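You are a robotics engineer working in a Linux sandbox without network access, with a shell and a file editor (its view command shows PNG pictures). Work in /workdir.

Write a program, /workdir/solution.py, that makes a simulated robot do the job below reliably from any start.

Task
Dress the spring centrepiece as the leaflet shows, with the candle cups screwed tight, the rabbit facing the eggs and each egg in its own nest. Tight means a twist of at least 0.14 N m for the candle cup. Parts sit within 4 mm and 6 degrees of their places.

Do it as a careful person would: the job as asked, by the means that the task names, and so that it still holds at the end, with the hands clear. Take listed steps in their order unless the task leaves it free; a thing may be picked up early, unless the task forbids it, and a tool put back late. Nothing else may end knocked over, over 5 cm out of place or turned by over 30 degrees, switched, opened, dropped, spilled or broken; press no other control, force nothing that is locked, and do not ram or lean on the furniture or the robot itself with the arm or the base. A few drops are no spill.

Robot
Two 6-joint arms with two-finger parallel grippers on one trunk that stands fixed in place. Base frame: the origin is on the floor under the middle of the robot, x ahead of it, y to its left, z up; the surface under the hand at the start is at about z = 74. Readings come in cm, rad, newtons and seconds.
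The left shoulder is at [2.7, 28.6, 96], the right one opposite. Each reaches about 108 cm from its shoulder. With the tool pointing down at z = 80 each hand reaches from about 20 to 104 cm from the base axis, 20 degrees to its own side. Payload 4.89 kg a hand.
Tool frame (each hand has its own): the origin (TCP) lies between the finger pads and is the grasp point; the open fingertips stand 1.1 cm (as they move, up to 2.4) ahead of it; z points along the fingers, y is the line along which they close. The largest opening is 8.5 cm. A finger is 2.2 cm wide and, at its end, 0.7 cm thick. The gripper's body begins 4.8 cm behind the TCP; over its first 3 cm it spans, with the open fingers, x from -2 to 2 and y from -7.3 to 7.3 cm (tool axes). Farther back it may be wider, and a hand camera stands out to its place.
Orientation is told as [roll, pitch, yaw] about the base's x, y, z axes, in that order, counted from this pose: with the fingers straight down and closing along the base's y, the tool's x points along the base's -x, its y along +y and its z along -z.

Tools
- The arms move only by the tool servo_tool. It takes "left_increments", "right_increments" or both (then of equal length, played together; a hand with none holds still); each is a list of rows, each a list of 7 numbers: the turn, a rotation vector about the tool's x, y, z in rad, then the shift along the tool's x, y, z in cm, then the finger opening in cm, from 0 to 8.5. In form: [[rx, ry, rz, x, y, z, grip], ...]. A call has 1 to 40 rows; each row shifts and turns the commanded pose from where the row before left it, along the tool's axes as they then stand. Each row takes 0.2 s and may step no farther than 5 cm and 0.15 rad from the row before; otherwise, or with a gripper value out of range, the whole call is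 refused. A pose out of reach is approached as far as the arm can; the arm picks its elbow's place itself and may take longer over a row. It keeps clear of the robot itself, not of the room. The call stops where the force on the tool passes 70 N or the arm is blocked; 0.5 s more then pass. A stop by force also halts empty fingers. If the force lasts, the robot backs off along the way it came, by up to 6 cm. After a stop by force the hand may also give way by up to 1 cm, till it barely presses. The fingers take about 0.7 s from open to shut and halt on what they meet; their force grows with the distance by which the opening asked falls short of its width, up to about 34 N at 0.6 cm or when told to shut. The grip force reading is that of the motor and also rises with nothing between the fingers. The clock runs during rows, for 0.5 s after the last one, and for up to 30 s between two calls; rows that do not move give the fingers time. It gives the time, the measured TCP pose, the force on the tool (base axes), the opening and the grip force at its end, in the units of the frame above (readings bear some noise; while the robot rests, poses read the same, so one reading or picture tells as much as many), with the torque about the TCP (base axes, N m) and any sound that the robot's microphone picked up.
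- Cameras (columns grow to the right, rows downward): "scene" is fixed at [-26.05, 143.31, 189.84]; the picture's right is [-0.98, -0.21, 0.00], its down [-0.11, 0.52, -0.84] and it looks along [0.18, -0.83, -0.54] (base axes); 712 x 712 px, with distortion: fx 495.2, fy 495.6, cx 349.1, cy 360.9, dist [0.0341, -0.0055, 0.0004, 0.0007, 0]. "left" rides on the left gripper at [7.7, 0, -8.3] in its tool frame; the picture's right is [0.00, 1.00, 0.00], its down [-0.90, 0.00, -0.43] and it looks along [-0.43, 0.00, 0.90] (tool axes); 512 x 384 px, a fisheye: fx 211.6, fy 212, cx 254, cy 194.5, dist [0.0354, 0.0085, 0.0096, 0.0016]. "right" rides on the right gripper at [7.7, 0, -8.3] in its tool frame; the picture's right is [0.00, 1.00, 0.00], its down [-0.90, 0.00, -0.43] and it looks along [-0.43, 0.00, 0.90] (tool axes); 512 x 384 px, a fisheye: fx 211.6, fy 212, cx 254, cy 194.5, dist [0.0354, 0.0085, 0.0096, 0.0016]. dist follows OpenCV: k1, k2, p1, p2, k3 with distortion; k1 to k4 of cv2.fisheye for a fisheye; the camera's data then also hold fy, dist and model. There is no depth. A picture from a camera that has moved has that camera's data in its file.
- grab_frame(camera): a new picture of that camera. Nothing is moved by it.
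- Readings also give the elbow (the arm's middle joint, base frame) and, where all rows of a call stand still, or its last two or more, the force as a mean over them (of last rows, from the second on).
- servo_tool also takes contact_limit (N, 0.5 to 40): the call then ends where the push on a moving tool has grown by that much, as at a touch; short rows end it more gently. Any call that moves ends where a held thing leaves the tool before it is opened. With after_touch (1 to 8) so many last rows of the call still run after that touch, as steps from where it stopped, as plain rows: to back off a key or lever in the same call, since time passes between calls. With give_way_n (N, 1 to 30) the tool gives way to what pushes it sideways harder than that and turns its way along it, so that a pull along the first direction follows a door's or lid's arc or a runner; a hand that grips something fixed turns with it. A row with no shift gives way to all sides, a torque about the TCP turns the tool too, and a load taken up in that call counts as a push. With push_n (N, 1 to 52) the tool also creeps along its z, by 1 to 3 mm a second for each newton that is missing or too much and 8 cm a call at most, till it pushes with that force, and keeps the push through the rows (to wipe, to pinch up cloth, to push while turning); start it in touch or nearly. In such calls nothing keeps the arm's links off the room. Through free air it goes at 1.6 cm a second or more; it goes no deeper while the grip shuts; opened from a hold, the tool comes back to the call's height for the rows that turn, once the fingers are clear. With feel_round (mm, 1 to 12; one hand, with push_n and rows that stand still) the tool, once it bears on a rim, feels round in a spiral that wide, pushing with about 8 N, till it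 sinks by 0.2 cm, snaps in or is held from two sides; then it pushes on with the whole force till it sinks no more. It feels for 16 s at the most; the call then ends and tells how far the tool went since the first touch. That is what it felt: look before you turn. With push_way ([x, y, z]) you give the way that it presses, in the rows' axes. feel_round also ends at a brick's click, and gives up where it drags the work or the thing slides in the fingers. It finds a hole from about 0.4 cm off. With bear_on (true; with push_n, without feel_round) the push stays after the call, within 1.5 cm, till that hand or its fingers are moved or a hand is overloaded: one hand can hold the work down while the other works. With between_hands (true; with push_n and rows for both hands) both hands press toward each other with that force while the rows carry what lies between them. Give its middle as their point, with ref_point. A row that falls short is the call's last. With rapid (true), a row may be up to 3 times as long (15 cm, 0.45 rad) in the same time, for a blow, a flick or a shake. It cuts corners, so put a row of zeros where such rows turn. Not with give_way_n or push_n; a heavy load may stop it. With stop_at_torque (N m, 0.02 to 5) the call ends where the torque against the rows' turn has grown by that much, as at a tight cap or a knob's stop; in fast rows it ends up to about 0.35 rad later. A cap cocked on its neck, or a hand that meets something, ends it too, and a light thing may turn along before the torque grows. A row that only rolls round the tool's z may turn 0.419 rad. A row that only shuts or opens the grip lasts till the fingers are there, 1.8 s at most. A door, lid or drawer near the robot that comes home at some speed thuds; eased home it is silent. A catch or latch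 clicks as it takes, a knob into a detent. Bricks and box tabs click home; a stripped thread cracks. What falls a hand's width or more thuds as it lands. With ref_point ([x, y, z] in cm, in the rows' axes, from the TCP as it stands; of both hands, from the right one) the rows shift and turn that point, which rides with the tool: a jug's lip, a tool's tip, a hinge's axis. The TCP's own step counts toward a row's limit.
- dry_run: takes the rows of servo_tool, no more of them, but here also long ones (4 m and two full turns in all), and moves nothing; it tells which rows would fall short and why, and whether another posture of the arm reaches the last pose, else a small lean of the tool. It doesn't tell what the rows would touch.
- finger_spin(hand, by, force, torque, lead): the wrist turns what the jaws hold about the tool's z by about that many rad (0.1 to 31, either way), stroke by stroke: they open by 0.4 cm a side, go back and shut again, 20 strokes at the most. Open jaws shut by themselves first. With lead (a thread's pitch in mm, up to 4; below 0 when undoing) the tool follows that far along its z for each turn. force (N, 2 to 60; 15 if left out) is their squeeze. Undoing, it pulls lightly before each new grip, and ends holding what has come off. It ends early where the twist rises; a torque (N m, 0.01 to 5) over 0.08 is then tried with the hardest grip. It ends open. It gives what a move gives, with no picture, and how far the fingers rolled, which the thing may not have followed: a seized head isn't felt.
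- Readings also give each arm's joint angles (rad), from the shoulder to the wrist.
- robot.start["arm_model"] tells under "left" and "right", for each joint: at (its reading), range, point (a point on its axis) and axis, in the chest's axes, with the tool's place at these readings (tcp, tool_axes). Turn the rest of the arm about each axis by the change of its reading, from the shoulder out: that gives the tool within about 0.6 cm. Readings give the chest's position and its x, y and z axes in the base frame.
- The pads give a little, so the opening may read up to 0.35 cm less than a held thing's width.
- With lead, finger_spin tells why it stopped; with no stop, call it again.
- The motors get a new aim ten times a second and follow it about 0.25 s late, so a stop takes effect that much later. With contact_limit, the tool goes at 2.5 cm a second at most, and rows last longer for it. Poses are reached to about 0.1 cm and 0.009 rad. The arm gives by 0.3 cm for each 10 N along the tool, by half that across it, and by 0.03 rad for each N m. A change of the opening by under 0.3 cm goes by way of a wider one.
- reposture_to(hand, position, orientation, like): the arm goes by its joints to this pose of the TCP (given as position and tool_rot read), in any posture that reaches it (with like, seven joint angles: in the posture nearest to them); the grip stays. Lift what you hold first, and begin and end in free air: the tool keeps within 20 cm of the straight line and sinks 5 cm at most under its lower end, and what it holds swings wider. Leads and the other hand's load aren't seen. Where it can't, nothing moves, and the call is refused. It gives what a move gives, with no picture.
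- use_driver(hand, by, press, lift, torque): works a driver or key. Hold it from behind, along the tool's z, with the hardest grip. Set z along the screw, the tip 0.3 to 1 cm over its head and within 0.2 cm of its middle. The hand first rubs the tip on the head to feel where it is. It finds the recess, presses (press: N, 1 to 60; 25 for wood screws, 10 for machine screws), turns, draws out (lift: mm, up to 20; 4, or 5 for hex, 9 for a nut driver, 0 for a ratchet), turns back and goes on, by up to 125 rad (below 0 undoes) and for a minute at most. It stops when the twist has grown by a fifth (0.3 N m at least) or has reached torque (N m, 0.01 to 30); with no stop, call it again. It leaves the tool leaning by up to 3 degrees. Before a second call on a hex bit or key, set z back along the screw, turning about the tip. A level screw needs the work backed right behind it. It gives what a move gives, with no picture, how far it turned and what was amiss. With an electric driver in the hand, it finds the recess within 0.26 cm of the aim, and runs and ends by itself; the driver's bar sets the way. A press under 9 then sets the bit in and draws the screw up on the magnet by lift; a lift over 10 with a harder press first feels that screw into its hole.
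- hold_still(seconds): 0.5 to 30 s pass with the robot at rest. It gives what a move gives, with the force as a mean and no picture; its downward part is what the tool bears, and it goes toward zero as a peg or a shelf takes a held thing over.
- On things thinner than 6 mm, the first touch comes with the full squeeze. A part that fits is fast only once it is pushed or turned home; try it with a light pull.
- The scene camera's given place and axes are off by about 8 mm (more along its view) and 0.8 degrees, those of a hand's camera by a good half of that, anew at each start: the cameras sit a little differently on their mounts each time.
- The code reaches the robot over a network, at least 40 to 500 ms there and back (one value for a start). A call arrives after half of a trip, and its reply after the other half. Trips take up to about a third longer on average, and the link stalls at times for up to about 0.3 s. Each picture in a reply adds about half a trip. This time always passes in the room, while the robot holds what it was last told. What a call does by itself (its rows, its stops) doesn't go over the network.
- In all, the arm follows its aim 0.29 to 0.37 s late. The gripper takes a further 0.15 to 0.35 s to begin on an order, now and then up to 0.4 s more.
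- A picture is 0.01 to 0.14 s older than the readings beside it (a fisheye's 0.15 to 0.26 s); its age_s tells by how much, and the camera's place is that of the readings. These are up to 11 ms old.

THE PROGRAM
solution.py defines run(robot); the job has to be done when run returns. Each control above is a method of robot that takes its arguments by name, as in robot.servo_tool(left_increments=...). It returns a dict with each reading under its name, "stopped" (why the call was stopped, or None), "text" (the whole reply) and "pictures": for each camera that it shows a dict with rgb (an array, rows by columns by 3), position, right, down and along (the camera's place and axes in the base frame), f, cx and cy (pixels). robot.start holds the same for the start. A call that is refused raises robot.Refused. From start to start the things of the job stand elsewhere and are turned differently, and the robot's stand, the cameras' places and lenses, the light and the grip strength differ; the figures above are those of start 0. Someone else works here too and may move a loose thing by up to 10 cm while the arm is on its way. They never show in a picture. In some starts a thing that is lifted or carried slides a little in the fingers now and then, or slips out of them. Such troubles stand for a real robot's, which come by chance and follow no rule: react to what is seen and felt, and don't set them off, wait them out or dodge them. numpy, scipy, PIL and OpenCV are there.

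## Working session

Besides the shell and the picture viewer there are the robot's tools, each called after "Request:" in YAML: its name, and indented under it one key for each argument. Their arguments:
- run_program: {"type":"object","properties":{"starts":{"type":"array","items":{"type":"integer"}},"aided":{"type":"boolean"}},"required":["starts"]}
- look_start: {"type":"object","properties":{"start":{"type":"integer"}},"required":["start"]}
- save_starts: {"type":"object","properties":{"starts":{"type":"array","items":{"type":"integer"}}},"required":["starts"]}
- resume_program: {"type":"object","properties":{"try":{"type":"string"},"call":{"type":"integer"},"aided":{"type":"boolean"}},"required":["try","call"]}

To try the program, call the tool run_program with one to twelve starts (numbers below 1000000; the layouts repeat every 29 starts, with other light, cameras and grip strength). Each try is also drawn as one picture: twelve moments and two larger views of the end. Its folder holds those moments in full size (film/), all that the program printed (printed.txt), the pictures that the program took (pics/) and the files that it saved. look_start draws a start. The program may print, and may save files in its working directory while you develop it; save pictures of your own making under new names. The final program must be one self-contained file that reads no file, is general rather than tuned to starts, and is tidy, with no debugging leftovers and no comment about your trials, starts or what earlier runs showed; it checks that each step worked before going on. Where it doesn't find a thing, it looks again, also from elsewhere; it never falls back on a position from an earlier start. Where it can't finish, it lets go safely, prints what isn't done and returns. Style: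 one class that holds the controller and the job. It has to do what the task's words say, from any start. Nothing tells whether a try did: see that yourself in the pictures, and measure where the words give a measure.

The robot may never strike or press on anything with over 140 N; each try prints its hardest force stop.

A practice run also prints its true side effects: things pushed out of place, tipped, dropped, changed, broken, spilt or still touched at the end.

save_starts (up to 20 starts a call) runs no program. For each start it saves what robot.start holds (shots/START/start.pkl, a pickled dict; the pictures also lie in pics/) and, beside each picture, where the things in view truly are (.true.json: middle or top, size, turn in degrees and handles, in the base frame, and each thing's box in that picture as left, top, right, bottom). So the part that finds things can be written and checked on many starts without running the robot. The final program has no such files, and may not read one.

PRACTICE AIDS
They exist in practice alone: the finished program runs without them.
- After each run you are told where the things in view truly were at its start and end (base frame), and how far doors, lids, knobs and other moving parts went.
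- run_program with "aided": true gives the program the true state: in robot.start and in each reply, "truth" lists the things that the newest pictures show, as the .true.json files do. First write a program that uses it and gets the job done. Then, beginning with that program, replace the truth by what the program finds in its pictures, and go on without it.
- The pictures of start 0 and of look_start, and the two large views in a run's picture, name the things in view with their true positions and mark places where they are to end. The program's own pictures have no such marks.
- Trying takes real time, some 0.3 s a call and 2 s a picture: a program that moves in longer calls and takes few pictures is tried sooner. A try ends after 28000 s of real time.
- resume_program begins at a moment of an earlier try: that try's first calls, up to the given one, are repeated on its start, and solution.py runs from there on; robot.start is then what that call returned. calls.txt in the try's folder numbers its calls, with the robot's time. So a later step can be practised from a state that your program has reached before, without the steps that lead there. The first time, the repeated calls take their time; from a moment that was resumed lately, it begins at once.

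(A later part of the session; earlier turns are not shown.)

Request:
run_program:
  starts: [64,65,66,67,68,69,70,71]

```text
start 64: the program ran to its end; ended at 1863 s after 684 calls; force stops 0; side effects: none; picture: runs/023_start64/film.png
truly, at the start (base frame, cm): moss bed middle [77.7, -12.6, 76.0], turned -95.0 degrees; picket fence middle [78.0, 15.6, 78.7], turned -82.0 degrees; picket fence middle [83.5, 16.3, 78.7], turned -82.0 degrees; picket fence middle [88.9, 17.1, 78.7], turned -82.0 degrees; wooden carrot middle [69.5, -36.0, 78.5], turned -90.0 degrees; boxwood ball middle [91.2, -43.4, 75.8], turned -3.0 degrees; wooden carrot middle [74.7, -36.0, 78.5], turned -90.0 degrees; boxwood ball middle [58.0, -26.2, 75.8], turned 168.0 degrees; wooden carrot middle [79.9, -36.0, 78.5], turned -90.0 degrees; boxwood ball middle [82.6, -46.3, 75.8], turned 85.0 degrees; wooden carrot middle [85.1, -36.0, 78.5], turned -90.0 degrees; boxwood ball middle [71.8, -53.2, 75.8], turned 115.0 degrees; wooden egg middle [59.1, -45.0, 76.4], turned -93.0 degrees; wooden egg middle [58.7, -36.4, 76.4], turned 180.0 degrees; wooden egg middle [63.7, -53.9, 76.4], turned 100.0 degrees; wooden egg middle [61.8, -8.4, 76.4], turned -36.0 degrees
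truly, at the end (base frame, cm): moss bed middle [77.8, -12.7, 76.0], turned -95.0 degrees; picket fence middle [84.8, -24.3, 78.9], turned -94.0 degrees; picket fence middle [85.6, -13.3, 78.9], turned -95.0 degrees; picket fence middle [86.6, -2.4, 78.9], turned -95.0 degrees; wooden carrot middle [76.8, -0.4, 78.7], turned -94.0 degrees; boxwood ball middle [72.4, 2.6, 78.8], turned -63.0 degrees; wooden carrot middle [75.5, -6.2, 78.7], turned -94.0 degrees; boxwood ball middle [82.4, 1.9, 78.8], turned 115.0 degrees; wooden carrot middle [74.5, -18.8, 78.7], turned -94.0 degrees; boxwood ball middle [70.2, -27.0, 78.8], turned 85.0 degrees; wooden carrot middle [74.8, -24.8, 78.7], turned -79.0 degrees; boxwood ball middle [80.2, -28.0, 78.8], turned 56.0 degrees; wooden egg middle [71.9, -2.9, 78.1], turned 8.0 degrees; wooden egg middle [71.6, -9.1, 78.1], turned -154.0 degrees; wooden egg middle [70.8, -15.1, 78.1], turned 106.0 degrees; wooden egg middle [70.4, -21.5, 78.1], turned 36.0 degrees
{'rabbit': 1, 'boxwood ball': 3}
Trouble: the rabbit slipped out of the fingers.
Trouble: the fingers missed the boxwood ball.
Trouble: the boxwood ball slipped out of the fingers.
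Trouble: the fingers missed the blue egg.
Trouble: the fingers missed the short candle.
The centrepiece is dressed.
[682 1863] cpu 405 mem 426

start 65: the program ran to its end; ended at 2523 s after 1079 calls; force stops 0; side effects: none; picture: runs/023_start65/film.png
truly, at the start (base frame, cm): moss bed middle [69.8, -7.6, 76.0], turned -90.0 degrees; picket fence middle [59.2, 25.1, 78.7], turned -86.0 degrees; picket fence middle [64.7, 25.5, 78.7], turned -86.0 degrees; picket fence middle [70.2, 25.8, 78.7], turned -86.0 degrees; wooden carrot middle [64.1, -30.6, 78.5], turned -88.0 degrees; boxwood ball middle [64.3, -36.6, 78.6], turned -88.0 degrees; wooden carrot middle [69.3, -30.5, 78.5], turned -88.0 degrees; boxwood ball middle [94.6, -39.8, 75.8], turned 104.0 degrees; wooden carrot middle [74.5, -30.3, 78.5], turned -88.0 degrees; boxwood ball middle [78.4, -39.6, 76.6], turned 12.0 degrees; wooden carrot middle [79.7, -30.2, 78.5], turned -88.0 degrees; boxwood ball middle [59.1, -52.7, 75.8], turned 1.0 degrees; wooden egg middle [66.1, -48.6, 76.4], turned -75.0 degrees; wooden egg middle [52.6, -40.3, 76.4], turned -104.0 degrees; wooden egg middle [53.3, -29.6, 76.4], turned 98.0 degrees; wooden egg middle [54.6, -13.7, 76.4], turned -16.0 degrees
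truly, at the end (base frame, cm): moss bed middle [69.7, -7.6, 76.0], turned -90.0 degrees; picket fence middle [77.6, -18.6, 78.9], turned -90.0 degrees; picket fence middle [77.6, -7.7, 78.9], turned -90.0 degrees; picket fence middle [77.6, 3.3, 78.9], turned -90.0 degrees; wooden carrot middle [67.0, -1.3, 78.7], turned -14.0 degrees; boxwood ball middle [73.4, 7.1, 78.8], turned -45.0 degrees; wooden carrot middle [67.7, 4.5, 78.7], turned -89.0 degrees; boxwood ball middle [62.8, -22.4, 78.8], turned 143.0 degrees; wooden carrot middle [67.0, -13.9, 78.7], turned -88.0 degrees; boxwood ball middle [63.2, 7.4, 78.8], turned 151.0 degrees; wooden carrot middle [67.9, -19.6, 78.8], turned -87.0 degrees; boxwood ball middle [73.2, -22.3, 78.8], turned 71.0 degrees; wooden egg middle [63.2, 1.8, 78.1], turned -53.0 degrees; wooden egg middle [63.0, -4.4, 78.1], turned -51.0 degrees; wooden egg middle [63.0, -10.6, 78.1], turned 99.0 degrees; wooden egg middle [63.2, -17.2, 78.1], turned -99.0 degrees
{'egg': 4, 'rabbit': 1}
Trouble: the rabbit slipped out of the fingers.
Trouble: no grasp takes the rabbit to its place.
Trouble: no grasp takes the rabbit to its place.
Trouble: the pink egg slipped out of the fingers.
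Trouble: the fingers missed the pink egg.
Trouble: the fingers missed the pink egg.
Not done: rabbit.
[1077 2523] cpu 810 mem 449

start 66: the program ran to its end; ended at 2237 s after 869 calls; force stops 0; side effects: none; picture: runs/023_start66/film.png
truly, at the start (base frame, cm): moss bed middle [64.0, -1.4, 76.0], turned -87.0 degrees; picket fence middle [58.7, 26.2, 78.7], turned -92.0 degrees; picket fence middle [64.2, 26.0, 78.7], turned -92.0 degrees; picket fence middle [69.7, 25.8, 78.7], turned -92.0 degrees; wooden carrot middle [54.5, -26.0, 78.5], turned -90.0 degrees; boxwood ball middle [82.4, -28.4, 75.8], turned -174.0 degrees; wooden carrot middle [59.7, -26.0, 78.5], turned -90.0 degrees; boxwood ball middle [57.9, -35.8, 75.8], turned 77.0 degrees; wooden carrot middle [64.9, -26.0, 78.5], turned -90.0 degrees; boxwood ball middle [79.0, -40.8, 75.8], turned 99.0 degrees; wooden carrot middle [70.1, -26.0, 78.5], turned -90.0 degrees; boxwood ball middle [62.3, -44.8, 75.8], turned 133.0 degrees; wooden egg middle [48.4, -35.9, 76.4], turned -47.0 degrees; wooden egg middle [47.6, -46.0, 76.4], turned 90.0 degrees; wooden egg middle [45.3, -20.9, 76.4], turned -120.0 degrees; wooden egg middle [45.7, 8.5, 76.4], turned -127.0 degrees
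truly, at the end (base frame, cm): moss bed middle [63.9, -1.6, 76.0], turned -87.0 degrees; picket fence middle [72.4, -12.1, 78.9], turned -87.0 degrees; picket fence middle [71.8, -1.2, 78.9], turned -87.0 degrees; picket fence middle [71.3, 9.8, 78.9], turned -87.0 degrees; wooden carrot middle [61.2, 10.4, 78.7], turned -87.0 degrees; boxwood ball middle [66.6, 13.5, 78.8], turned 54.0 degrees; wooden carrot middle [60.8, 4.5, 78.7], turned -87.0 degrees; boxwood ball middle [56.5, 12.9, 78.8], turned -53.0 degrees; wooden carrot middle [61.5, -8.0, 78.7], turned -86.0 degrees; boxwood ball middle [58.2, -16.9, 78.8], turned -175.0 degrees; wooden carrot middle [62.7, -13.8, 78.7], turned -71.0 degrees; boxwood ball middle [68.3, -16.2, 78.8], turned 17.0 degrees; wooden egg middle [56.8, 7.3, 78.1], turned -33.0 degrees; wooden egg middle [57.1, 1.2, 78.1], turned 153.0 degrees; wooden egg middle [57.6, -5.2, 78.1], turned -131.0 degrees; wooden egg middle [57.8, -11.2, 78.1], turned -162.0 degrees
{'egg': 4, 'boxwood ball': 1}
Trouble: the boxwood ball slipped out of the fingers.
Trouble: the fingers missed the boxwood ball.
Trouble: the fingers missed the boxwood ball.
Trouble: the fingers missed the boxwood ball.
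Trouble: the fingers missed the boxwood ball.
Trouble: the pink egg slipped out of the fingers.
Trouble: no free way for the left hand.
Trouble: no free way for the left hand.
Trouble: no free way for the left hand.
Trouble: no free way for the left hand.
The centrepiece is dressed.
[867 2237] cpu 433 mem 506

start 67: the program ran to its end; ended at 3669 s after 1236 calls; force stops 0; side effects: cp ball2 on the floor; picture: runs/023_start67/film.png
truly, at the start (base frame, cm): moss bed middle [60.8, -6.6, 76.0], turned -90.0 degrees; picket fence middle [54.5, 23.1, 78.7], turned -96.0 degrees; picket fence middle [60.0, 22.5, 78.7], turned -96.0 degrees; picket fence middle [65.5, 22.0, 78.7], turned -96.0 degrees; wooden carrot middle [54.6, -30.7, 78.5], turned -88.0 degrees; boxwood ball middle [51.1, -36.4, 75.7], turned -15.0 degrees; wooden carrot middle [59.8, -30.5, 78.5], turned -88.0 degrees; boxwood ball middle [44.6, -21.5, 75.8], turned -70.0 degrees; wooden carrot middle [65.0, -30.2, 78.5], turned -88.0 degrees; boxwood ball middle [51.6, -47.0, 75.8], turned 125.0 degrees; wooden carrot middle [70.2, -30.0, 78.5], turned -88.0 degrees; boxwood ball middle [82.7, -43.8, 75.8], turned -5.0 degrees; wooden egg middle [57.6, -55.2, 76.4], turned -123.0 degrees; wooden egg middle [44.4, -12.6, 76.4], turned -169.0 degrees; wooden egg middle [71.1, -44.2, 76.4], turned -86.0 degrees; wooden egg middle [42.5, -1.6, 76.4], turned 168.0 degrees
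truly, at the end (base frame, cm): moss bed middle [60.8, -6.6, 76.0], turned -90.0 degrees; picket fence middle [69.0, -6.6, 78.9], turned -90.0 degrees; picket fence middle [68.8, -17.6, 78.9], turned -90.0 degrees; picket fence middle [68.7, 4.4, 78.9], turned -90.0 degrees; wooden carrot middle [58.9, 5.6, 78.7], turned -88.0 degrees; boxwood ball middle [54.2, 8.4, 78.8], turned 43.0 degrees; wooden carrot middle [58.0, -0.3, 78.7], turned -58.0 degrees; boxwood ball middle [64.5, -21.7, 78.8], turned 61.0 degrees; wooden carrot middle [58.0, -12.8, 78.7], turned -87.0 degrees; boxwood ball middle [14.4, -21.6, 3.2], turned -47.0 degrees; wooden carrot middle [58.8, -18.8, 78.7], turned -67.0 degrees; boxwood ball middle [64.3, 8.3, 78.8], turned 119.0 degrees; wooden egg middle [54.3, 2.9, 78.1], turned -3.0 degrees; wooden egg middle [54.1, -3.4, 78.1], turned -155.0 degrees; wooden egg middle [54.3, -9.7, 78.1], turned -71.0 degrees; wooden egg middle [54.3, -15.9, 78.1], turned 152.0 degrees
{'rabbit': 1, 'boxwood ball': 1}
Trouble: the rabbit slipped out of the fingers.
Trouble: the left hand didn't get where it was sent (it fell short).
Trouble: no grasp takes the rabbit to its place.
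Trouble: no grasp takes the rabbit to its place.
Trouble: the boxwood ball slipped out of the fingers.
Trouble: the boxwood ball wasn't found.
Trouble: the boxwood ball wasn't found.
Trouble: the boxwood ball wasn't found.
Trouble: no grasp takes the rabbit to its place.
Trouble: no grasp takes the rabbit to its place.
Trouble: the boxwood ball wasn't found.
Trouble: the boxwood ball wasn't found.
limit
[1234 3669] cpu 3577 mem 561

start 68: the program ran to its end; ended at 1877 s after 679 calls; force stops 0; side effects: none; picture: runs/023_start68/film.png
truly, at the start (base frame, cm): moss bed middle [73.9, -1.6, 76.0], turned -87.0 degrees; picket fence middle [69.5, 25.4, 78.7], turned -82.0 degrees; picket fence middle [74.9, 26.2, 78.7], turned -82.0 degrees; picket fence middle [80.3, 27.0, 78.7], turned -82.0 degrees; wooden carrot middle [64.5, -26.0, 78.5], turned -90.0 degrees; boxwood ball middle [74.0, -44.9, 75.8], turned 23.0 degrees; wooden carrot middle [69.7, -26.0, 78.5], turned -90.0 degrees; boxwood ball middle [95.5, -34.9, 75.8], turned 99.0 degrees; wooden carrot middle [74.9, -26.0, 78.5], turned -90.0 degrees; boxwood ball middle [65.8, -40.4, 75.8], turned 150.0 degrees; wooden carrot middle [80.1, -26.0, 78.5], turned -90.0 degrees; boxwood ball middle [54.5, -34.0, 75.8], turned -92.0 degrees; wooden egg middle [57.3, -47.0, 76.4], turned -3.0 degrees; wooden egg middle [58.5, -24.9, 76.4], turned -98.0 degrees; wooden egg middle [53.2, -14.2, 76.4], turned 57.0 degrees; wooden egg middle [53.7, 8.3, 76.4], turned -179.0 degrees
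truly, at the end (base frame, cm): moss bed middle [73.9, -1.6, 76.0], turned -87.0 degrees; picket fence middle [82.3, -12.2, 78.9], turned -87.0 degrees; picket fence middle [81.7, -1.2, 78.9], turned -87.0 degrees; picket fence middle [81.1, 9.8, 78.9], turned -87.0 degrees; wooden carrot middle [71.3, 10.4, 78.7], turned -87.0 degrees; boxwood ball middle [78.2, -16.3, 78.8], turned 64.0 degrees; wooden carrot middle [70.7, 4.4, 78.7], turned -87.0 degrees; boxwood ball middle [66.5, 13.0, 78.8], turned 90.0 degrees; wooden carrot middle [71.4, -7.9, 78.7], turned -88.0 degrees; boxwood ball middle [76.7, 13.6, 78.8], turned 115.0 degrees; wooden carrot middle [72.5, -13.8, 78.7], turned -72.0 degrees; boxwood ball middle [68.1, -17.1, 78.8], turned -160.0 degrees; wooden egg middle [66.6, 7.3, 78.1], turned 106.0 degrees; wooden egg middle [67.1, 1.1, 78.1], turned -65.0 degrees; wooden egg middle [67.3, -5.0, 78.1], turned 21.0 degrees; wooden egg middle [67.8, -11.6, 78.1], turned -148.0 degrees
{'boxwood ball': 3, 'egg': 1}
Trouble: the fingers missed the candle cup.
Trouble: the rabbit doesn't sit right.
Trouble: the rabbit doesn't sit right.
Trouble: the boxwood ball slipped out of the fingers.
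Trouble: the green egg slipped out of the fingers.
Trouble: the left hand didn't get where it was sent (it fell short).
The centrepiece is dressed.
[677 1877] cpu 250 mem 477

start 69: the program ran to its end; ended at 1682 s after 657 calls; force stops 0; side effects: none; picture: runs/023_start69/film.png
truly, at the start (base frame, cm): moss bed middle [71.6, 2.4, 76.0], turned -88.0 degrees; picket fence middle [68.1, 32.6, 78.7], turned -89.0 degrees; picket fence middle [73.6, 32.6, 78.7], turned -89.0 degrees; picket fence middle [79.1, 32.7, 78.7], turned -89.0 degrees; wooden carrot middle [64.5, -21.0, 78.5], turned -90.0 degrees; boxwood ball middle [68.9, -33.3, 75.8], turned -90.0 degrees; wooden carrot middle [69.7, -21.0, 78.5], turned -90.0 degrees; boxwood ball middle [53.8, -23.3, 75.8], turned -47.0 degrees; wooden carrot middle [74.9, -21.0, 78.5], turned -90.0 degrees; boxwood ball middle [85.5, -34.7, 75.8], turned -110.0 degrees; wooden carrot middle [80.1, -21.0, 78.5], turned -90.0 degrees; boxwood ball middle [88.9, -20.2, 75.8], turned 130.0 degrees; wooden egg middle [56.1, 3.5, 76.4], turned 117.0 degrees; wooden egg middle [70.9, -40.7, 76.4], turned 45.0 degrees; wooden egg middle [53.2, -2.8, 76.4], turned -44.0 degrees; wooden egg middle [54.2, -11.8, 76.4], turned -142.0 degrees
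truly, at the end (base frame, cm): moss bed middle [71.5, 2.4, 76.0], turned -88.0 degrees; picket fence middle [79.7, -8.4, 78.9], turned -88.0 degrees; picket fence middle [79.4, 2.6, 78.9], turned 92.0 degrees; picket fence middle [79.1, 13.6, 78.9], turned 92.0 degrees; wooden carrot middle [69.2, 14.5, 78.7], turned -89.0 degrees; boxwood ball middle [74.6, 17.4, 78.8], turned 97.0 degrees; wooden carrot middle [68.6, 8.5, 78.7], turned -89.0 degrees; boxwood ball middle [64.6, 17.1, 78.8], turned -13.0 degrees; wooden carrot middle [68.9, -4.0, 78.7], turned -89.0 degrees; boxwood ball middle [75.7, -12.2, 78.8], turned -166.0 degrees; wooden carrot middle [69.9, -9.9, 78.7], turned -73.0 degrees; boxwood ball middle [65.3, -12.7, 78.8], turned 90.0 degrees; wooden egg middle [64.6, 11.6, 78.1], turned 59.0 degrees; wooden egg middle [65.0, 5.3, 78.1], turned 167.0 degrees; wooden egg middle [65.1, -0.9, 78.1], turned -73.0 degrees; wooden egg middle [65.3, -7.1, 78.1], turned -66.0 degrees
{'boxwood ball': 1, 'egg': 3}
Trouble: the boxwood ball slipped out of the fingers.
Trouble: no free way for the right hand.
Trouble: no free way for the right hand.
Trouble: the blue egg slipped out of the fingers.
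The centrepiece is dressed.
[655 1682] cpu 252 mem 468

start 70: the program ran to its end; ended at 2135 s after 852 calls; force stops 0; side effects: none; picture: runs/023_start70/film.png
truly, at the start (base frame, cm): moss bed middle [68.8, -1.0, 76.0], turned -93.0 degrees; picket fence middle [71.2, 26.1, 78.7], turned -91.0 degrees; picket fence middle [76.7, 25.9, 78.7], turned -91.0 degrees; picket fence middle [82.2, 25.8, 78.7], turned -91.0 degrees; wooden carrot middle [63.5, -24.8, 78.5], turned -91.0 degrees; boxwood ball middle [62.0, -44.3, 75.8], turned -151.0 degrees; wooden carrot middle [68.7, -24.9, 78.5], turned -91.0 degrees; boxwood ball middle [84.5, -6.5, 75.8], turned 169.0 degrees; wooden carrot middle [73.9, -25.1, 78.5], turned -91.0 degrees; boxwood ball middle [83.2, -30.0, 77.2], turned 99.0 degrees; wooden carrot middle [79.1, -25.2, 78.5], turned -91.0 degrees; boxwood ball middle [90.5, -36.7, 75.8], turned 97.0 degrees; wooden egg middle [50.7, -17.8, 76.4], turned 68.0 degrees; wooden egg middle [70.5, -42.3, 76.4], turned 41.0 degrees; wooden egg middle [77.1, -40.5, 76.4], turned 68.0 degrees; wooden egg middle [52.4, -6.7, 76.4], turned 2.0 degrees
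truly, at the end (base frame, cm): moss bed middle [68.8, -0.9, 76.0], turned -93.0 degrees; picket fence middle [76.2, -12.3, 78.9], turned -93.0 degrees; picket fence middle [76.6, -1.3, 78.9], turned -93.0 degrees; picket fence middle [77.2, 9.8, 78.9], turned -93.0 degrees; wooden carrot middle [67.4, 11.3, 78.7], turned -94.0 degrees; boxwood ball middle [73.2, 13.8, 78.8], turned 117.0 degrees; wooden carrot middle [66.2, 5.5, 78.7], turned -93.0 degrees; boxwood ball middle [63.1, 14.4, 78.8], turned 61.0 degrees; wooden carrot middle [65.7, -7.1, 78.7], turned -94.0 degrees; boxwood ball middle [71.6, -16.0, 78.8], turned -179.0 degrees; wooden carrot middle [66.2, -13.1, 78.7], turned -78.0 degrees; boxwood ball middle [61.5, -15.5, 78.8], turned -134.0 degrees; wooden egg middle [62.7, 8.8, 78.1], turned 121.0 degrees; wooden egg middle [62.4, 2.5, 78.1], turned 83.0 degrees; wooden egg middle [62.1, -3.8, 78.1], turned 80.0 degrees; wooden egg middle [61.9, -10.1, 78.1], turned 60.0 degrees
{'egg': 4, 'boxwood ball': 2}
Trouble: the rabbit doesn't sit right.
Trouble: the rabbit wasn't found.
Trouble: the rabbit wasn't found.
Trouble: the rabbit doesn't sit right.
Trouble: the boxwood ball slipped out of the fingers.
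Trouble: the pink egg slipped out of the fingers.
Trouble: the tall candle slipped out of the fingers.
The centrepiece is dressed.
[850 2135] cpu 1252 mem 553

start 71: the program ran to its end; ended at 2309 s after 769 calls; force stops 0; side effects: none; picture: runs/023_start71/film.png
truly, at the start (base frame, cm): moss bed middle [72.3, -8.0, 76.0], turned -94.0 degrees; picket fence middle [72.2, 22.5, 78.7], turned -103.0 degrees; picket fence middle [77.6, 21.3, 78.7], turned -103.0 degrees; picket fence middle [82.9, 20.1, 78.7], turned -103.0 degrees; wooden carrot middle [64.5, -31.0, 78.5], turned -90.0 degrees; boxwood ball middle [54.4, -19.4, 75.8], turned 58.0 degrees; wooden carrot middle [69.7, -31.0, 78.5], turned -90.0 degrees; boxwood ball middle [69.8, -43.9, 75.8], turned 7.0 degrees; wooden carrot middle [74.9, -31.0, 78.5], turned -90.0 degrees; boxwood ball middle [73.0, -41.0, 77.2], turned 30.0 degrees; wooden carrot middle [80.1, -31.0, 78.5], turned -90.0 degrees; boxwood ball middle [84.7, -46.2, 75.8], turned -90.0 degrees; wooden egg middle [53.1, -29.9, 76.4], turned 149.0 degrees; wooden egg middle [87.7, -36.8, 76.4], turned -177.0 degrees; wooden egg middle [57.3, -36.1, 76.4], turned -81.0 degrees; wooden egg middle [63.2, -48.5, 76.4], turned 10.0 degrees
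truly, at the end (base frame, cm): moss bed middle [72.2, -8.1, 76.0], turned -94.0 degrees; picket fence middle [79.2, -19.6, 78.9], turned -95.0 degrees; picket fence middle [80.2, -8.7, 78.9], turned 86.0 degrees; picket fence middle [81.0, 2.2, 78.9], turned 86.0 degrees; wooden carrot middle [71.2, 4.2, 78.7], turned -94.0 degrees; boxwood ball middle [74.6, -23.2, 78.8], turned 130.0 degrees; wooden carrot middle [70.0, -1.6, 78.7], turned -113.0 degrees; boxwood ball middle [75.0, -13.0, 78.5], turned 94.0 degrees; wooden carrot middle [68.9, -14.1, 78.7], turned -94.0 degrees; boxwood ball middle [66.8, 7.3, 78.8], turned 140.0 degrees; wooden carrot middle [69.3, -20.1, 78.7], turned -102.0 degrees; boxwood ball middle [77.1, 6.6, 78.8], turned 42.0 degrees; wooden egg middle [66.6, 1.8, 78.1], turned -127.0 degrees; wooden egg middle [65.8, -4.3, 78.1], turned -152.0 degrees; wooden egg middle [65.4, -10.6, 78.1], turned -71.0 degrees; wooden egg middle [64.9, -16.8, 78.1], turned 35.0 degrees
{'boxwood ball': 1, 'rabbit': 1}
Trouble: the rabbit slipped out of the fingers.
Trouble: the boxwood ball slipped out of the fingers.
Trouble: the fingers missed the boxwood ball.
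Trouble: the fingers missed the boxwood ball.
Trouble: the fingers missed the boxwood ball.
Trouble: the fingers missed the boxwood ball.
Trouble: the fingers missed the boxwood ball.
Trouble: the fingers missed the boxwood ball.
Trouble: the fingers missed the boxwood ball.
Trouble: the fingers missed the boxwood ball.
Trouble: the fingers missed the boxwood ball.
Trouble: no grasp takes the boxwood ball to its place.
Trouble: the fingers missed the boxwood ball.
Trouble: no grasp takes the boxwood ball to its place.
Trouble: no grasp takes the boxwood ball to its place.
Not done: boxwood ball.
[767 2309] cpu 697 mem 573
```

```bash
cd /workdir; python dev/odd.py runs/023_start68 runs/023_start70 | cut -c1-230 | head -150
```

```text
===== runs/023_start68
[73 257] PLAN candle cup [59.52 26.21 74. ] lean 0 left [2.4 7.8 3.33] cost 0.9 tilt 0 0 room 2.0 2.0
     [80 275] TROUBLE fill RuntimeError('the fingers missed the candle cup')
[80 275] PLAN candle cup [59.54 26.24 74. ] lean 0 right [2.4 7.8 3.33] cost 1.2 tilt 0 0 room 2.0 2.0
     [84 285] lose candle cup [59.54 26.24 74. ]
     [95 311] SEARCH candle cup [59.54 26.24 77. ] (array([54.14, 31.35, 76.19]), 0)
     [95 311] near 0.28 [-5.4 5.11 -0. ] [-0. -0. 0.] AGAIN
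[126 480] PLAN fence [69.38 25.38 75. ] lean 0 right [ 7.88 -11. 1.2 ] cost 2.1 tilt 15 15 room 1.9 1.6
     [145 528] servo_tool right {'push_n': 8, 'give_way_n': 2} None [2.5, 1.6, -0.1] 0.8 [ 82.32 -12.47 81.33]
[190 620] PLAN rabbit [84.5 49.33 74. ] lean 0 left [2.18 0. 2.03] cost 1.5 tilt 15 15 room 2.0 2.0
     [208 667] inspect rabbit FAILED 0.60/1.4 [-0.08 -0.01 0.02] [-0.4 0.8 -3.3]
     [218 690] inspect rabbit FAILED 0.68/2.3 [-0.07 0.02 0.09] [-0.3 -0.1 -4.7]
     [218 690] TROUBLE fill RuntimeError("the rabbit doesn't sit right")
[218 690] PLAN rabbit [76.01 -1.44 76.11] lean 0 right [2.18 0. 2.03] cost 1.1 tilt 0 0 room 2.0 2.0
     [241 747] inspect rabbit FAILED 0.66/1.5 [ 0.06 -0.09 0.1 ] [-0.4 -0.1 3.2]
     [252 774] inspect rabbit FAILED 0.58/2.2 [ 0.11 -0.05 0.1 ] [-0.6 0.5 3.7]
     [252 774] TROUBLE fill RuntimeError("the rabbit doesn't sit right")
[379 1094] PLAN boxwood ball [ 91.97 -35.44 75.53] lean 91 right RELAY [ 14.53 -39.56 1.85] cost 8.4 tilt 29 30 room 1.3 2.0
     [386 1117] DROP boxwood ball [ 89.76 -36.8 80.47] rel bed [ 13.99 -36.02 6.48]
     [387 1122] lose boxwood ball [ 90.51 -40.34 78.46]
     [387 1122] TROUBLE fill RuntimeError('the boxwood ball slipped out of the fingers')
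     [396 1139] SEARCH boxwood ball [ 88.97 -45.94 77. ] (array([ 87.8 , -35.23, 75.76]), 89)
[442 1275] PLAN green egg [53.65 8.28 74. ] lean 0 left [-6.6 -9.39 1.7 ] cost 1.3 tilt 0 0 room 2.0 1.0
     [449 1297] DROP green egg [57.14 3.38 83.64] rel bed [-16.46 5.89 9.64]
     [450 1302] lose green egg [ 67.99 -11.42 79.59]
     [450 1302] TROUBLE fill RuntimeError('the green egg slipped out of the fingers')
     [461 1327] SEARCH green egg [ 67.98 -11.42 77. ] (array([59.95, 2.6 , 75.67]), 97)
[461 1327] PLAN green egg [57.98 3.54 75.95] lean 97 left RELAY [-17.63 14.59 0. ] cost 8.3 tilt 27 70 room 0.9 2.0
     [476 1372] SHORT left [48.32 16.06 78.87] [ 0.81 -0.47 -0.34] [50.41 14.93 78.15] [ 0.81 -0.47 -0.35] [0.094, 1.164, 0.0, 2.417, 4.763, 1.173, -0.162] [60.21 8.96 92.47] t: 1372.5 | left_pos
     [477 1374] TROUBLE fill RuntimeError("the left hand didn't get where it was sent (it fell short)")
[536 1509] PLAN pink egg [ 57.27 -47.05 74. ] lean 0 right [-6.6 9.39 1.7 ] cost 1.2 tilt 0 0 room 2.0 1.0
     [554 1551] DROP by laying short candle left 6.543204141086654 [90.41 43.38 76. ]
     [569 1596] lose short candle [90.54 43.38 76.1 ]
     [578 1613] SEARCH short candle [89.61 40. 77. ] (array([89.19, 39.73, 76.02]), 92)
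     [581 1620] WICK short candle bottom 0.0109 looked
     [585 1633] WICK short candle top 0.0396 looked
[585 1633] PLAN short candle [90.03 43.13 75.9 ] lean 88 left [ 2.4 -7.8 4.67] cost 6.1 tilt 43 45 room 2.0 1.7
     [603 1681] DROP by laying tall candle left 5.809755468534128 [54.88 32.55 76. ]
     [617 1722] lose tall candle [54.71 32.44 75.9 ]
     [628 1743] SEARCH tall candle [57.33 27.9 77. ] (array([57.86, 28.31, 75.99]), 90)
     [633 1762] WICK tall candle top 0.0614 looked
     [636 1773] WICK tall candle bottom 0.0106 looked
===== runs/023_start70
[171 522] PLAN rabbit [53.87 37.24 74. ] lean 0 left [2.18 0. 2.03] cost 0.8 tilt 0 0 room 2.0 2.0
     [183 552] held 0.49/1.3 [-0. -0.04 -2.47] [0.1 1.2 3.1] bed [0.04 0.02]
     [188 562] held 0.37/1.6 [0. 0. 0.] [0. 0. 0.] bed [-0.02 0. ]
     [194 574] inspect rabbit FAILED 0.48/1.6 [-0.08 -0.12 0.65] [ 0.8 -0.1 -38.6]
     [205 597] inspect rabbit FAILED 0.37/2.2 [ 1.33 -0.82 -1.96] [74.3 53.7 63.2]
     [205 597] lose rabbit [71.07 -1.06 75.69]
     [205 597] TROUBLE fill RuntimeError("the rabbit doesn't sit right")
     [215 621] SEARCH rabbit [71.48 -1.09 77. ] None
     [239 687] SEARCH rabbit None None
     [263 752] TROUBLE look_for LookupError("the rabbit wasn't found")
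     [287 815] SEARCH rabbit None None
     [311 880] TROUBLE fill LookupError("the rabbit wasn't found")
     [335 943] SEARCH rabbit None None
     [359 1008] SEARCH rabbit None (array([71.61, -0.51, 80.95]), 6)
[359 1008] PLAN rabbit [70.86 -0.57 76.2 ] lean 6 left [2.18 0. 2.03] cost 1.1 tilt 6 0 room 1.5 2.0
     [376 1072] inspect rabbit FAILED 0.62/1.5 [-0.06 -0.06 0.05] [-0.1 -0.7 3.4]
     [387 1095] inspect rabbit FAILED 0.58/2.3 [-0.03 -0.06 0.11] [0.4 0.1 3.9]
     [387 1095] TROUBLE fill RuntimeError("the rabbit doesn't sit right")
[479 1290] PLAN boxwood ball [ 63.91 -47.6 75.55] lean 87 right [ 3.49 14.9 1. ] cost 3.5 tilt 42 45 room 1.5 1.4
     [499 1341] servo_tool right {'push_n': 8, 'give_way_n': 2} None [-2.5, -0.9, 8.6] 3.55 [72.38 13.45 81.66]
[504 1346] PLAN boxwood ball [ 86.81 -37.16 75.72] lean 91 right RELAY [ 23.25 -34.39 1.85] cost 6.6 tilt 1 0 room 1.9 2.0
     [511 1367] DROP boxwood ball [ 86.39 -35.15 79.42] rel bed [ 19.1 -33.42 5.42]
     [512 1372] lose boxwood ball [ 90.47 -36.22 78.43]
     [512 1372] TROUBLE fill RuntimeError('the boxwood ball slipped out of the fingers')
     [521 1386] SEARCH boxwood ball [ 88.99 -41.83 77. ] (array([ 84.58, -48.37, 75.86]), 88)
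[521 1386] PLAN boxwood ball [ 80.64 -30.96 79.85] lean 135 right RELAY [ 27.34 -36.21 1.85] cost 10.1 tilt 19 33 room 1.3 0.6
[650 1690] PLAN pink egg [ 50.67 -17.87 74. ] lean 0 right [-6.6 9.39 1.7 ] cost 1.2 tilt 0 0 room 2.0 1.0
     [658 1708] DROP pink egg [ 54.07 -10.24 83.69] rel bed [-14.29 -9.97 9.69]
     [659 1713] lose pink egg [62.76 8.79 79.32]
     [659 1713] TROUBLE fill RuntimeError('the pink egg slipped out of the fingers')
     [669 1726] SEARCH pink egg [62.77 8.78 77. ] (array([51.56, -7.65, 75.68]), 102)
[686 1762] PLAN pink egg [55.52 25.9 74. ] lean 0 left [-6.6 9.39 1.7 ] cost 1.2 tilt 0 0 room 2.0 1.0
     [705 1800] DROP by laying short candle left 6.541261553738043 [96.41 49.38 76. ]
     [719 1834] lose short candle [96.48 49.34 76.05]
     [728 1846] SEARCH short candle [95.57 45.96 77. ] (array([94.97, 45.79, 76.03]), 92)
     [728 1846] WICK short candle bottom 0.0260 unseen
     [731 1854] WICK short candle top 0.0347 looked
[731 1854] PLAN short candle [95.9 49.16 75.89] lean 88 left [ 2.4 -7.8 4.67] cost 6.3 tilt 43 45 room 2.0 1.7
     [750 1898] DROP by laying tall candle left 5.615555361576552 [58.14 22.93 76. ]
     [764 1934] lose tall candle [58.19 22.92 75.85]
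     [775 1956] SEARCH tall candle [59.56 27.99 77. ] (array([60.14, 27.82, 76.03]), 90)
     [778 1963] WICK tall candle top 0.0448 looked
     [781 1969] WICK tall candle bottom 0.0089 looked
[781 1969] PLAN tall candle [58.77 22.75 76.02] lean 90 left [2.4 7.8 4.67] cost 5.7 tilt 45 45 room 2.0 2.0
     [789 1996] lose tall candle [59.51 19.45 93.11]
     [789 1996] servo_tool left {}  the held thing left the tool [-1.0, 0.4, 0.7] 0.0 [62.68 27.52 95.3 ] ['heard: thud']
     [789 1996] TROUBLE fill RuntimeError('the tall candle slipped out of the fingers')
     [798 2010] SEARCH tall candle [61.51 24.23 77. ] (array([61.76, 32.66, 76.06]), 89)
     [802 2024] WICK tall candle bottom 0.0067 looked
     [805 2035] WICK tall candle top 0.0493 looked
```

```bash
cd /workdir && grep -H WICK runs/023_*/log.txt | sed 's/runs.023_//; s/.log.txt//' | cut -c1-90; grep -H SHORT runs/023_*/log.txt | sed 's/  */ /g' | cut -c1-700
```

```text
start64:[577 1604] WICK short candle bottom 0.0070 looked
start64:[580 1615] WICK short candle top 0.0323 looked
start64:[590 1642] WICK short candle top 0.0302 looked
start64:[593 1653] WICK short candle bottom 0.0062 looked
start64:[639 1758] WICK tall candle bottom 0.0260 unseen
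start64:[642 1765] WICK tall candle top 0.0326 looked
start65:[603 1548] WICK tall candle bottom 0.0102 looked
start65:[603 1548] WICK tall candle top 0.0260 unseen
start65:[624 1594] WICK tall candle bottom 0.0407 looked
start65:[624 1594] WICK tall candle top 0.0260 unseen
start66:[672 1765] WICK short candle top 0.0662 looked
start66:[676 1777] WICK short candle bottom 0.0137 looked
start66:[721 1898] WICK tall candle bottom 0.0107 looked
start66:[725 1909] WICK tall candle top 0.0317 looked
start67:[828 2454] WICK short candle bottom 0.0072 looked
start67:[831 2460] WICK short candle top 0.0447 looked
start67:[878 2574] WICK tall candle bottom 0.0078 looked
start67:[881 2580] WICK tall candle top 0.0380 looked
start68:[581 1620] WICK short candle bottom 0.0109 looked
start68:[585 1633] WICK short candle top 0.0396 looked
start68:[633 1762] WICK tall candle top 0.0614 looked
start68:[636 1773] WICK tall candle bottom 0.0106 looked
start69:[565 1460] WICK short candle top 0.0399 looked
start69:[565 1460] WICK short candle bottom 0.0260 unseen
start69:[610 1566] WICK tall candle bottom 0.0080 looked
start69:[614 1579] WICK tall candle top 0.0593 looked
start70:[728 1846] WICK short candle bottom 0.0260 unseen
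start70:[731 1854] WICK short candle top 0.0347 looked
start70:[778 1963] WICK tall candle top 0.0448 looked
start70:[781 1969] WICK tall candle bottom 0.0089 looked
start70:[802 2024] WICK tall candle bottom 0.0067 looked
start70:[805 2035] WICK tall candle top 0.0493 looked
start71:[533 1580] WICK short candle top 0.0654 looked
start71:[537 1592] WICK short candle bottom 0.0096 looked
start71:[583 1708] WICK tall candle bottom 0.0109 looked
start71:[587 1721] WICK tall candle top 0.0616 looked
runs/023_start67/log.txt:[161 545] SHORT left [60.69 -6.74 94.77] [-0.07 0. -1. ] [60.54 -6.55 93.64] [-0.07 -0. -1. ] [0.531, 0.648, 0.0, 1.223, 1.81, 1.532, 0.529] [ 44.83 -15.63 99.98] t: 545.2 | left_position: [60.54, -6.55, 93.64] | left_tool_rot: [-0.004, 0.071, 0.0] | left_wrist_force: [0.0, 0.1, 0.2] | left_moment: [0.01, -0.01, 0.0] | left_width: 8.53 | left_grasp_force: 0.0 | left_joint angles: [0.531, 0.648, 0.0, 1.223, 1.81, 1.532, 0.529] | left_elbow: [27.85, 28.59, 129.88] | right_position: [44.83, -15.63, 99.98] | right_tool_rot: [-0.002, -0.576, 0.522] | right_wrist_force: [-0.4, 0.5, 0.
runs/023_start68/log.txt:[476 1372] SHORT left [48.32 16.06 78.87] [ 0.81 -0.47 -0.34] [50.41 14.93 78.15] [ 0.81 -0.47 -0.35] [0.094, 1.164, 0.0, 2.417, 4.763, 1.173, -0.162] [60.21 8.96 92.47] t: 1372.5 | left_position: [50.41, 14.93, 78.15] | left_tool_rot: [0.016, -1.213, -0.538] | left_wrist_force: [-0.3, -0.9, -0.2] | left_moment: [-0.02, -0.02, 0.04] | left_width: 5.4 | left_grasp_force: 0.2 | left_joint angles: [0.094, 1.164, 0.0, 2.417, 4.763, 1.173, -0.162] | left_elbow: [44.86, 37.46, 112.88] | left hand out of reach, approached as far as the arm can: row 5 (row 5: joint 4 at its end (1 is at th
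```

```bash
cd /workdir; ls; wc -l src/*.py; ls runs | tail -30
```

```text
__pycache__
dev
pics
runs
shots
solution.py
src
start0
  120 src/a_head.py
   26 src/b_shapes.py
  145 src/b_things.py
  175 src/c_cam.py
  152 src/d_fit.py
  144 src/e_find.py
   55 src/f_arm.py
  190 src/g_room.py
  708 src/s_job.py
 1715 total
018_start14
019_start17
020_start21
020_start22
020_start23
020_start24
020_start25
020_start26
021_start27
021_start28
021_start30
021_start33
021_start37
021_start39
021_start40
021_start53
022_start58
022_start59
022_start60
022_start61
022_start62
022_start63
023_start64
023_start65
023_start66
023_start67
023_start68
023_start69
023_start70
023_start71
```

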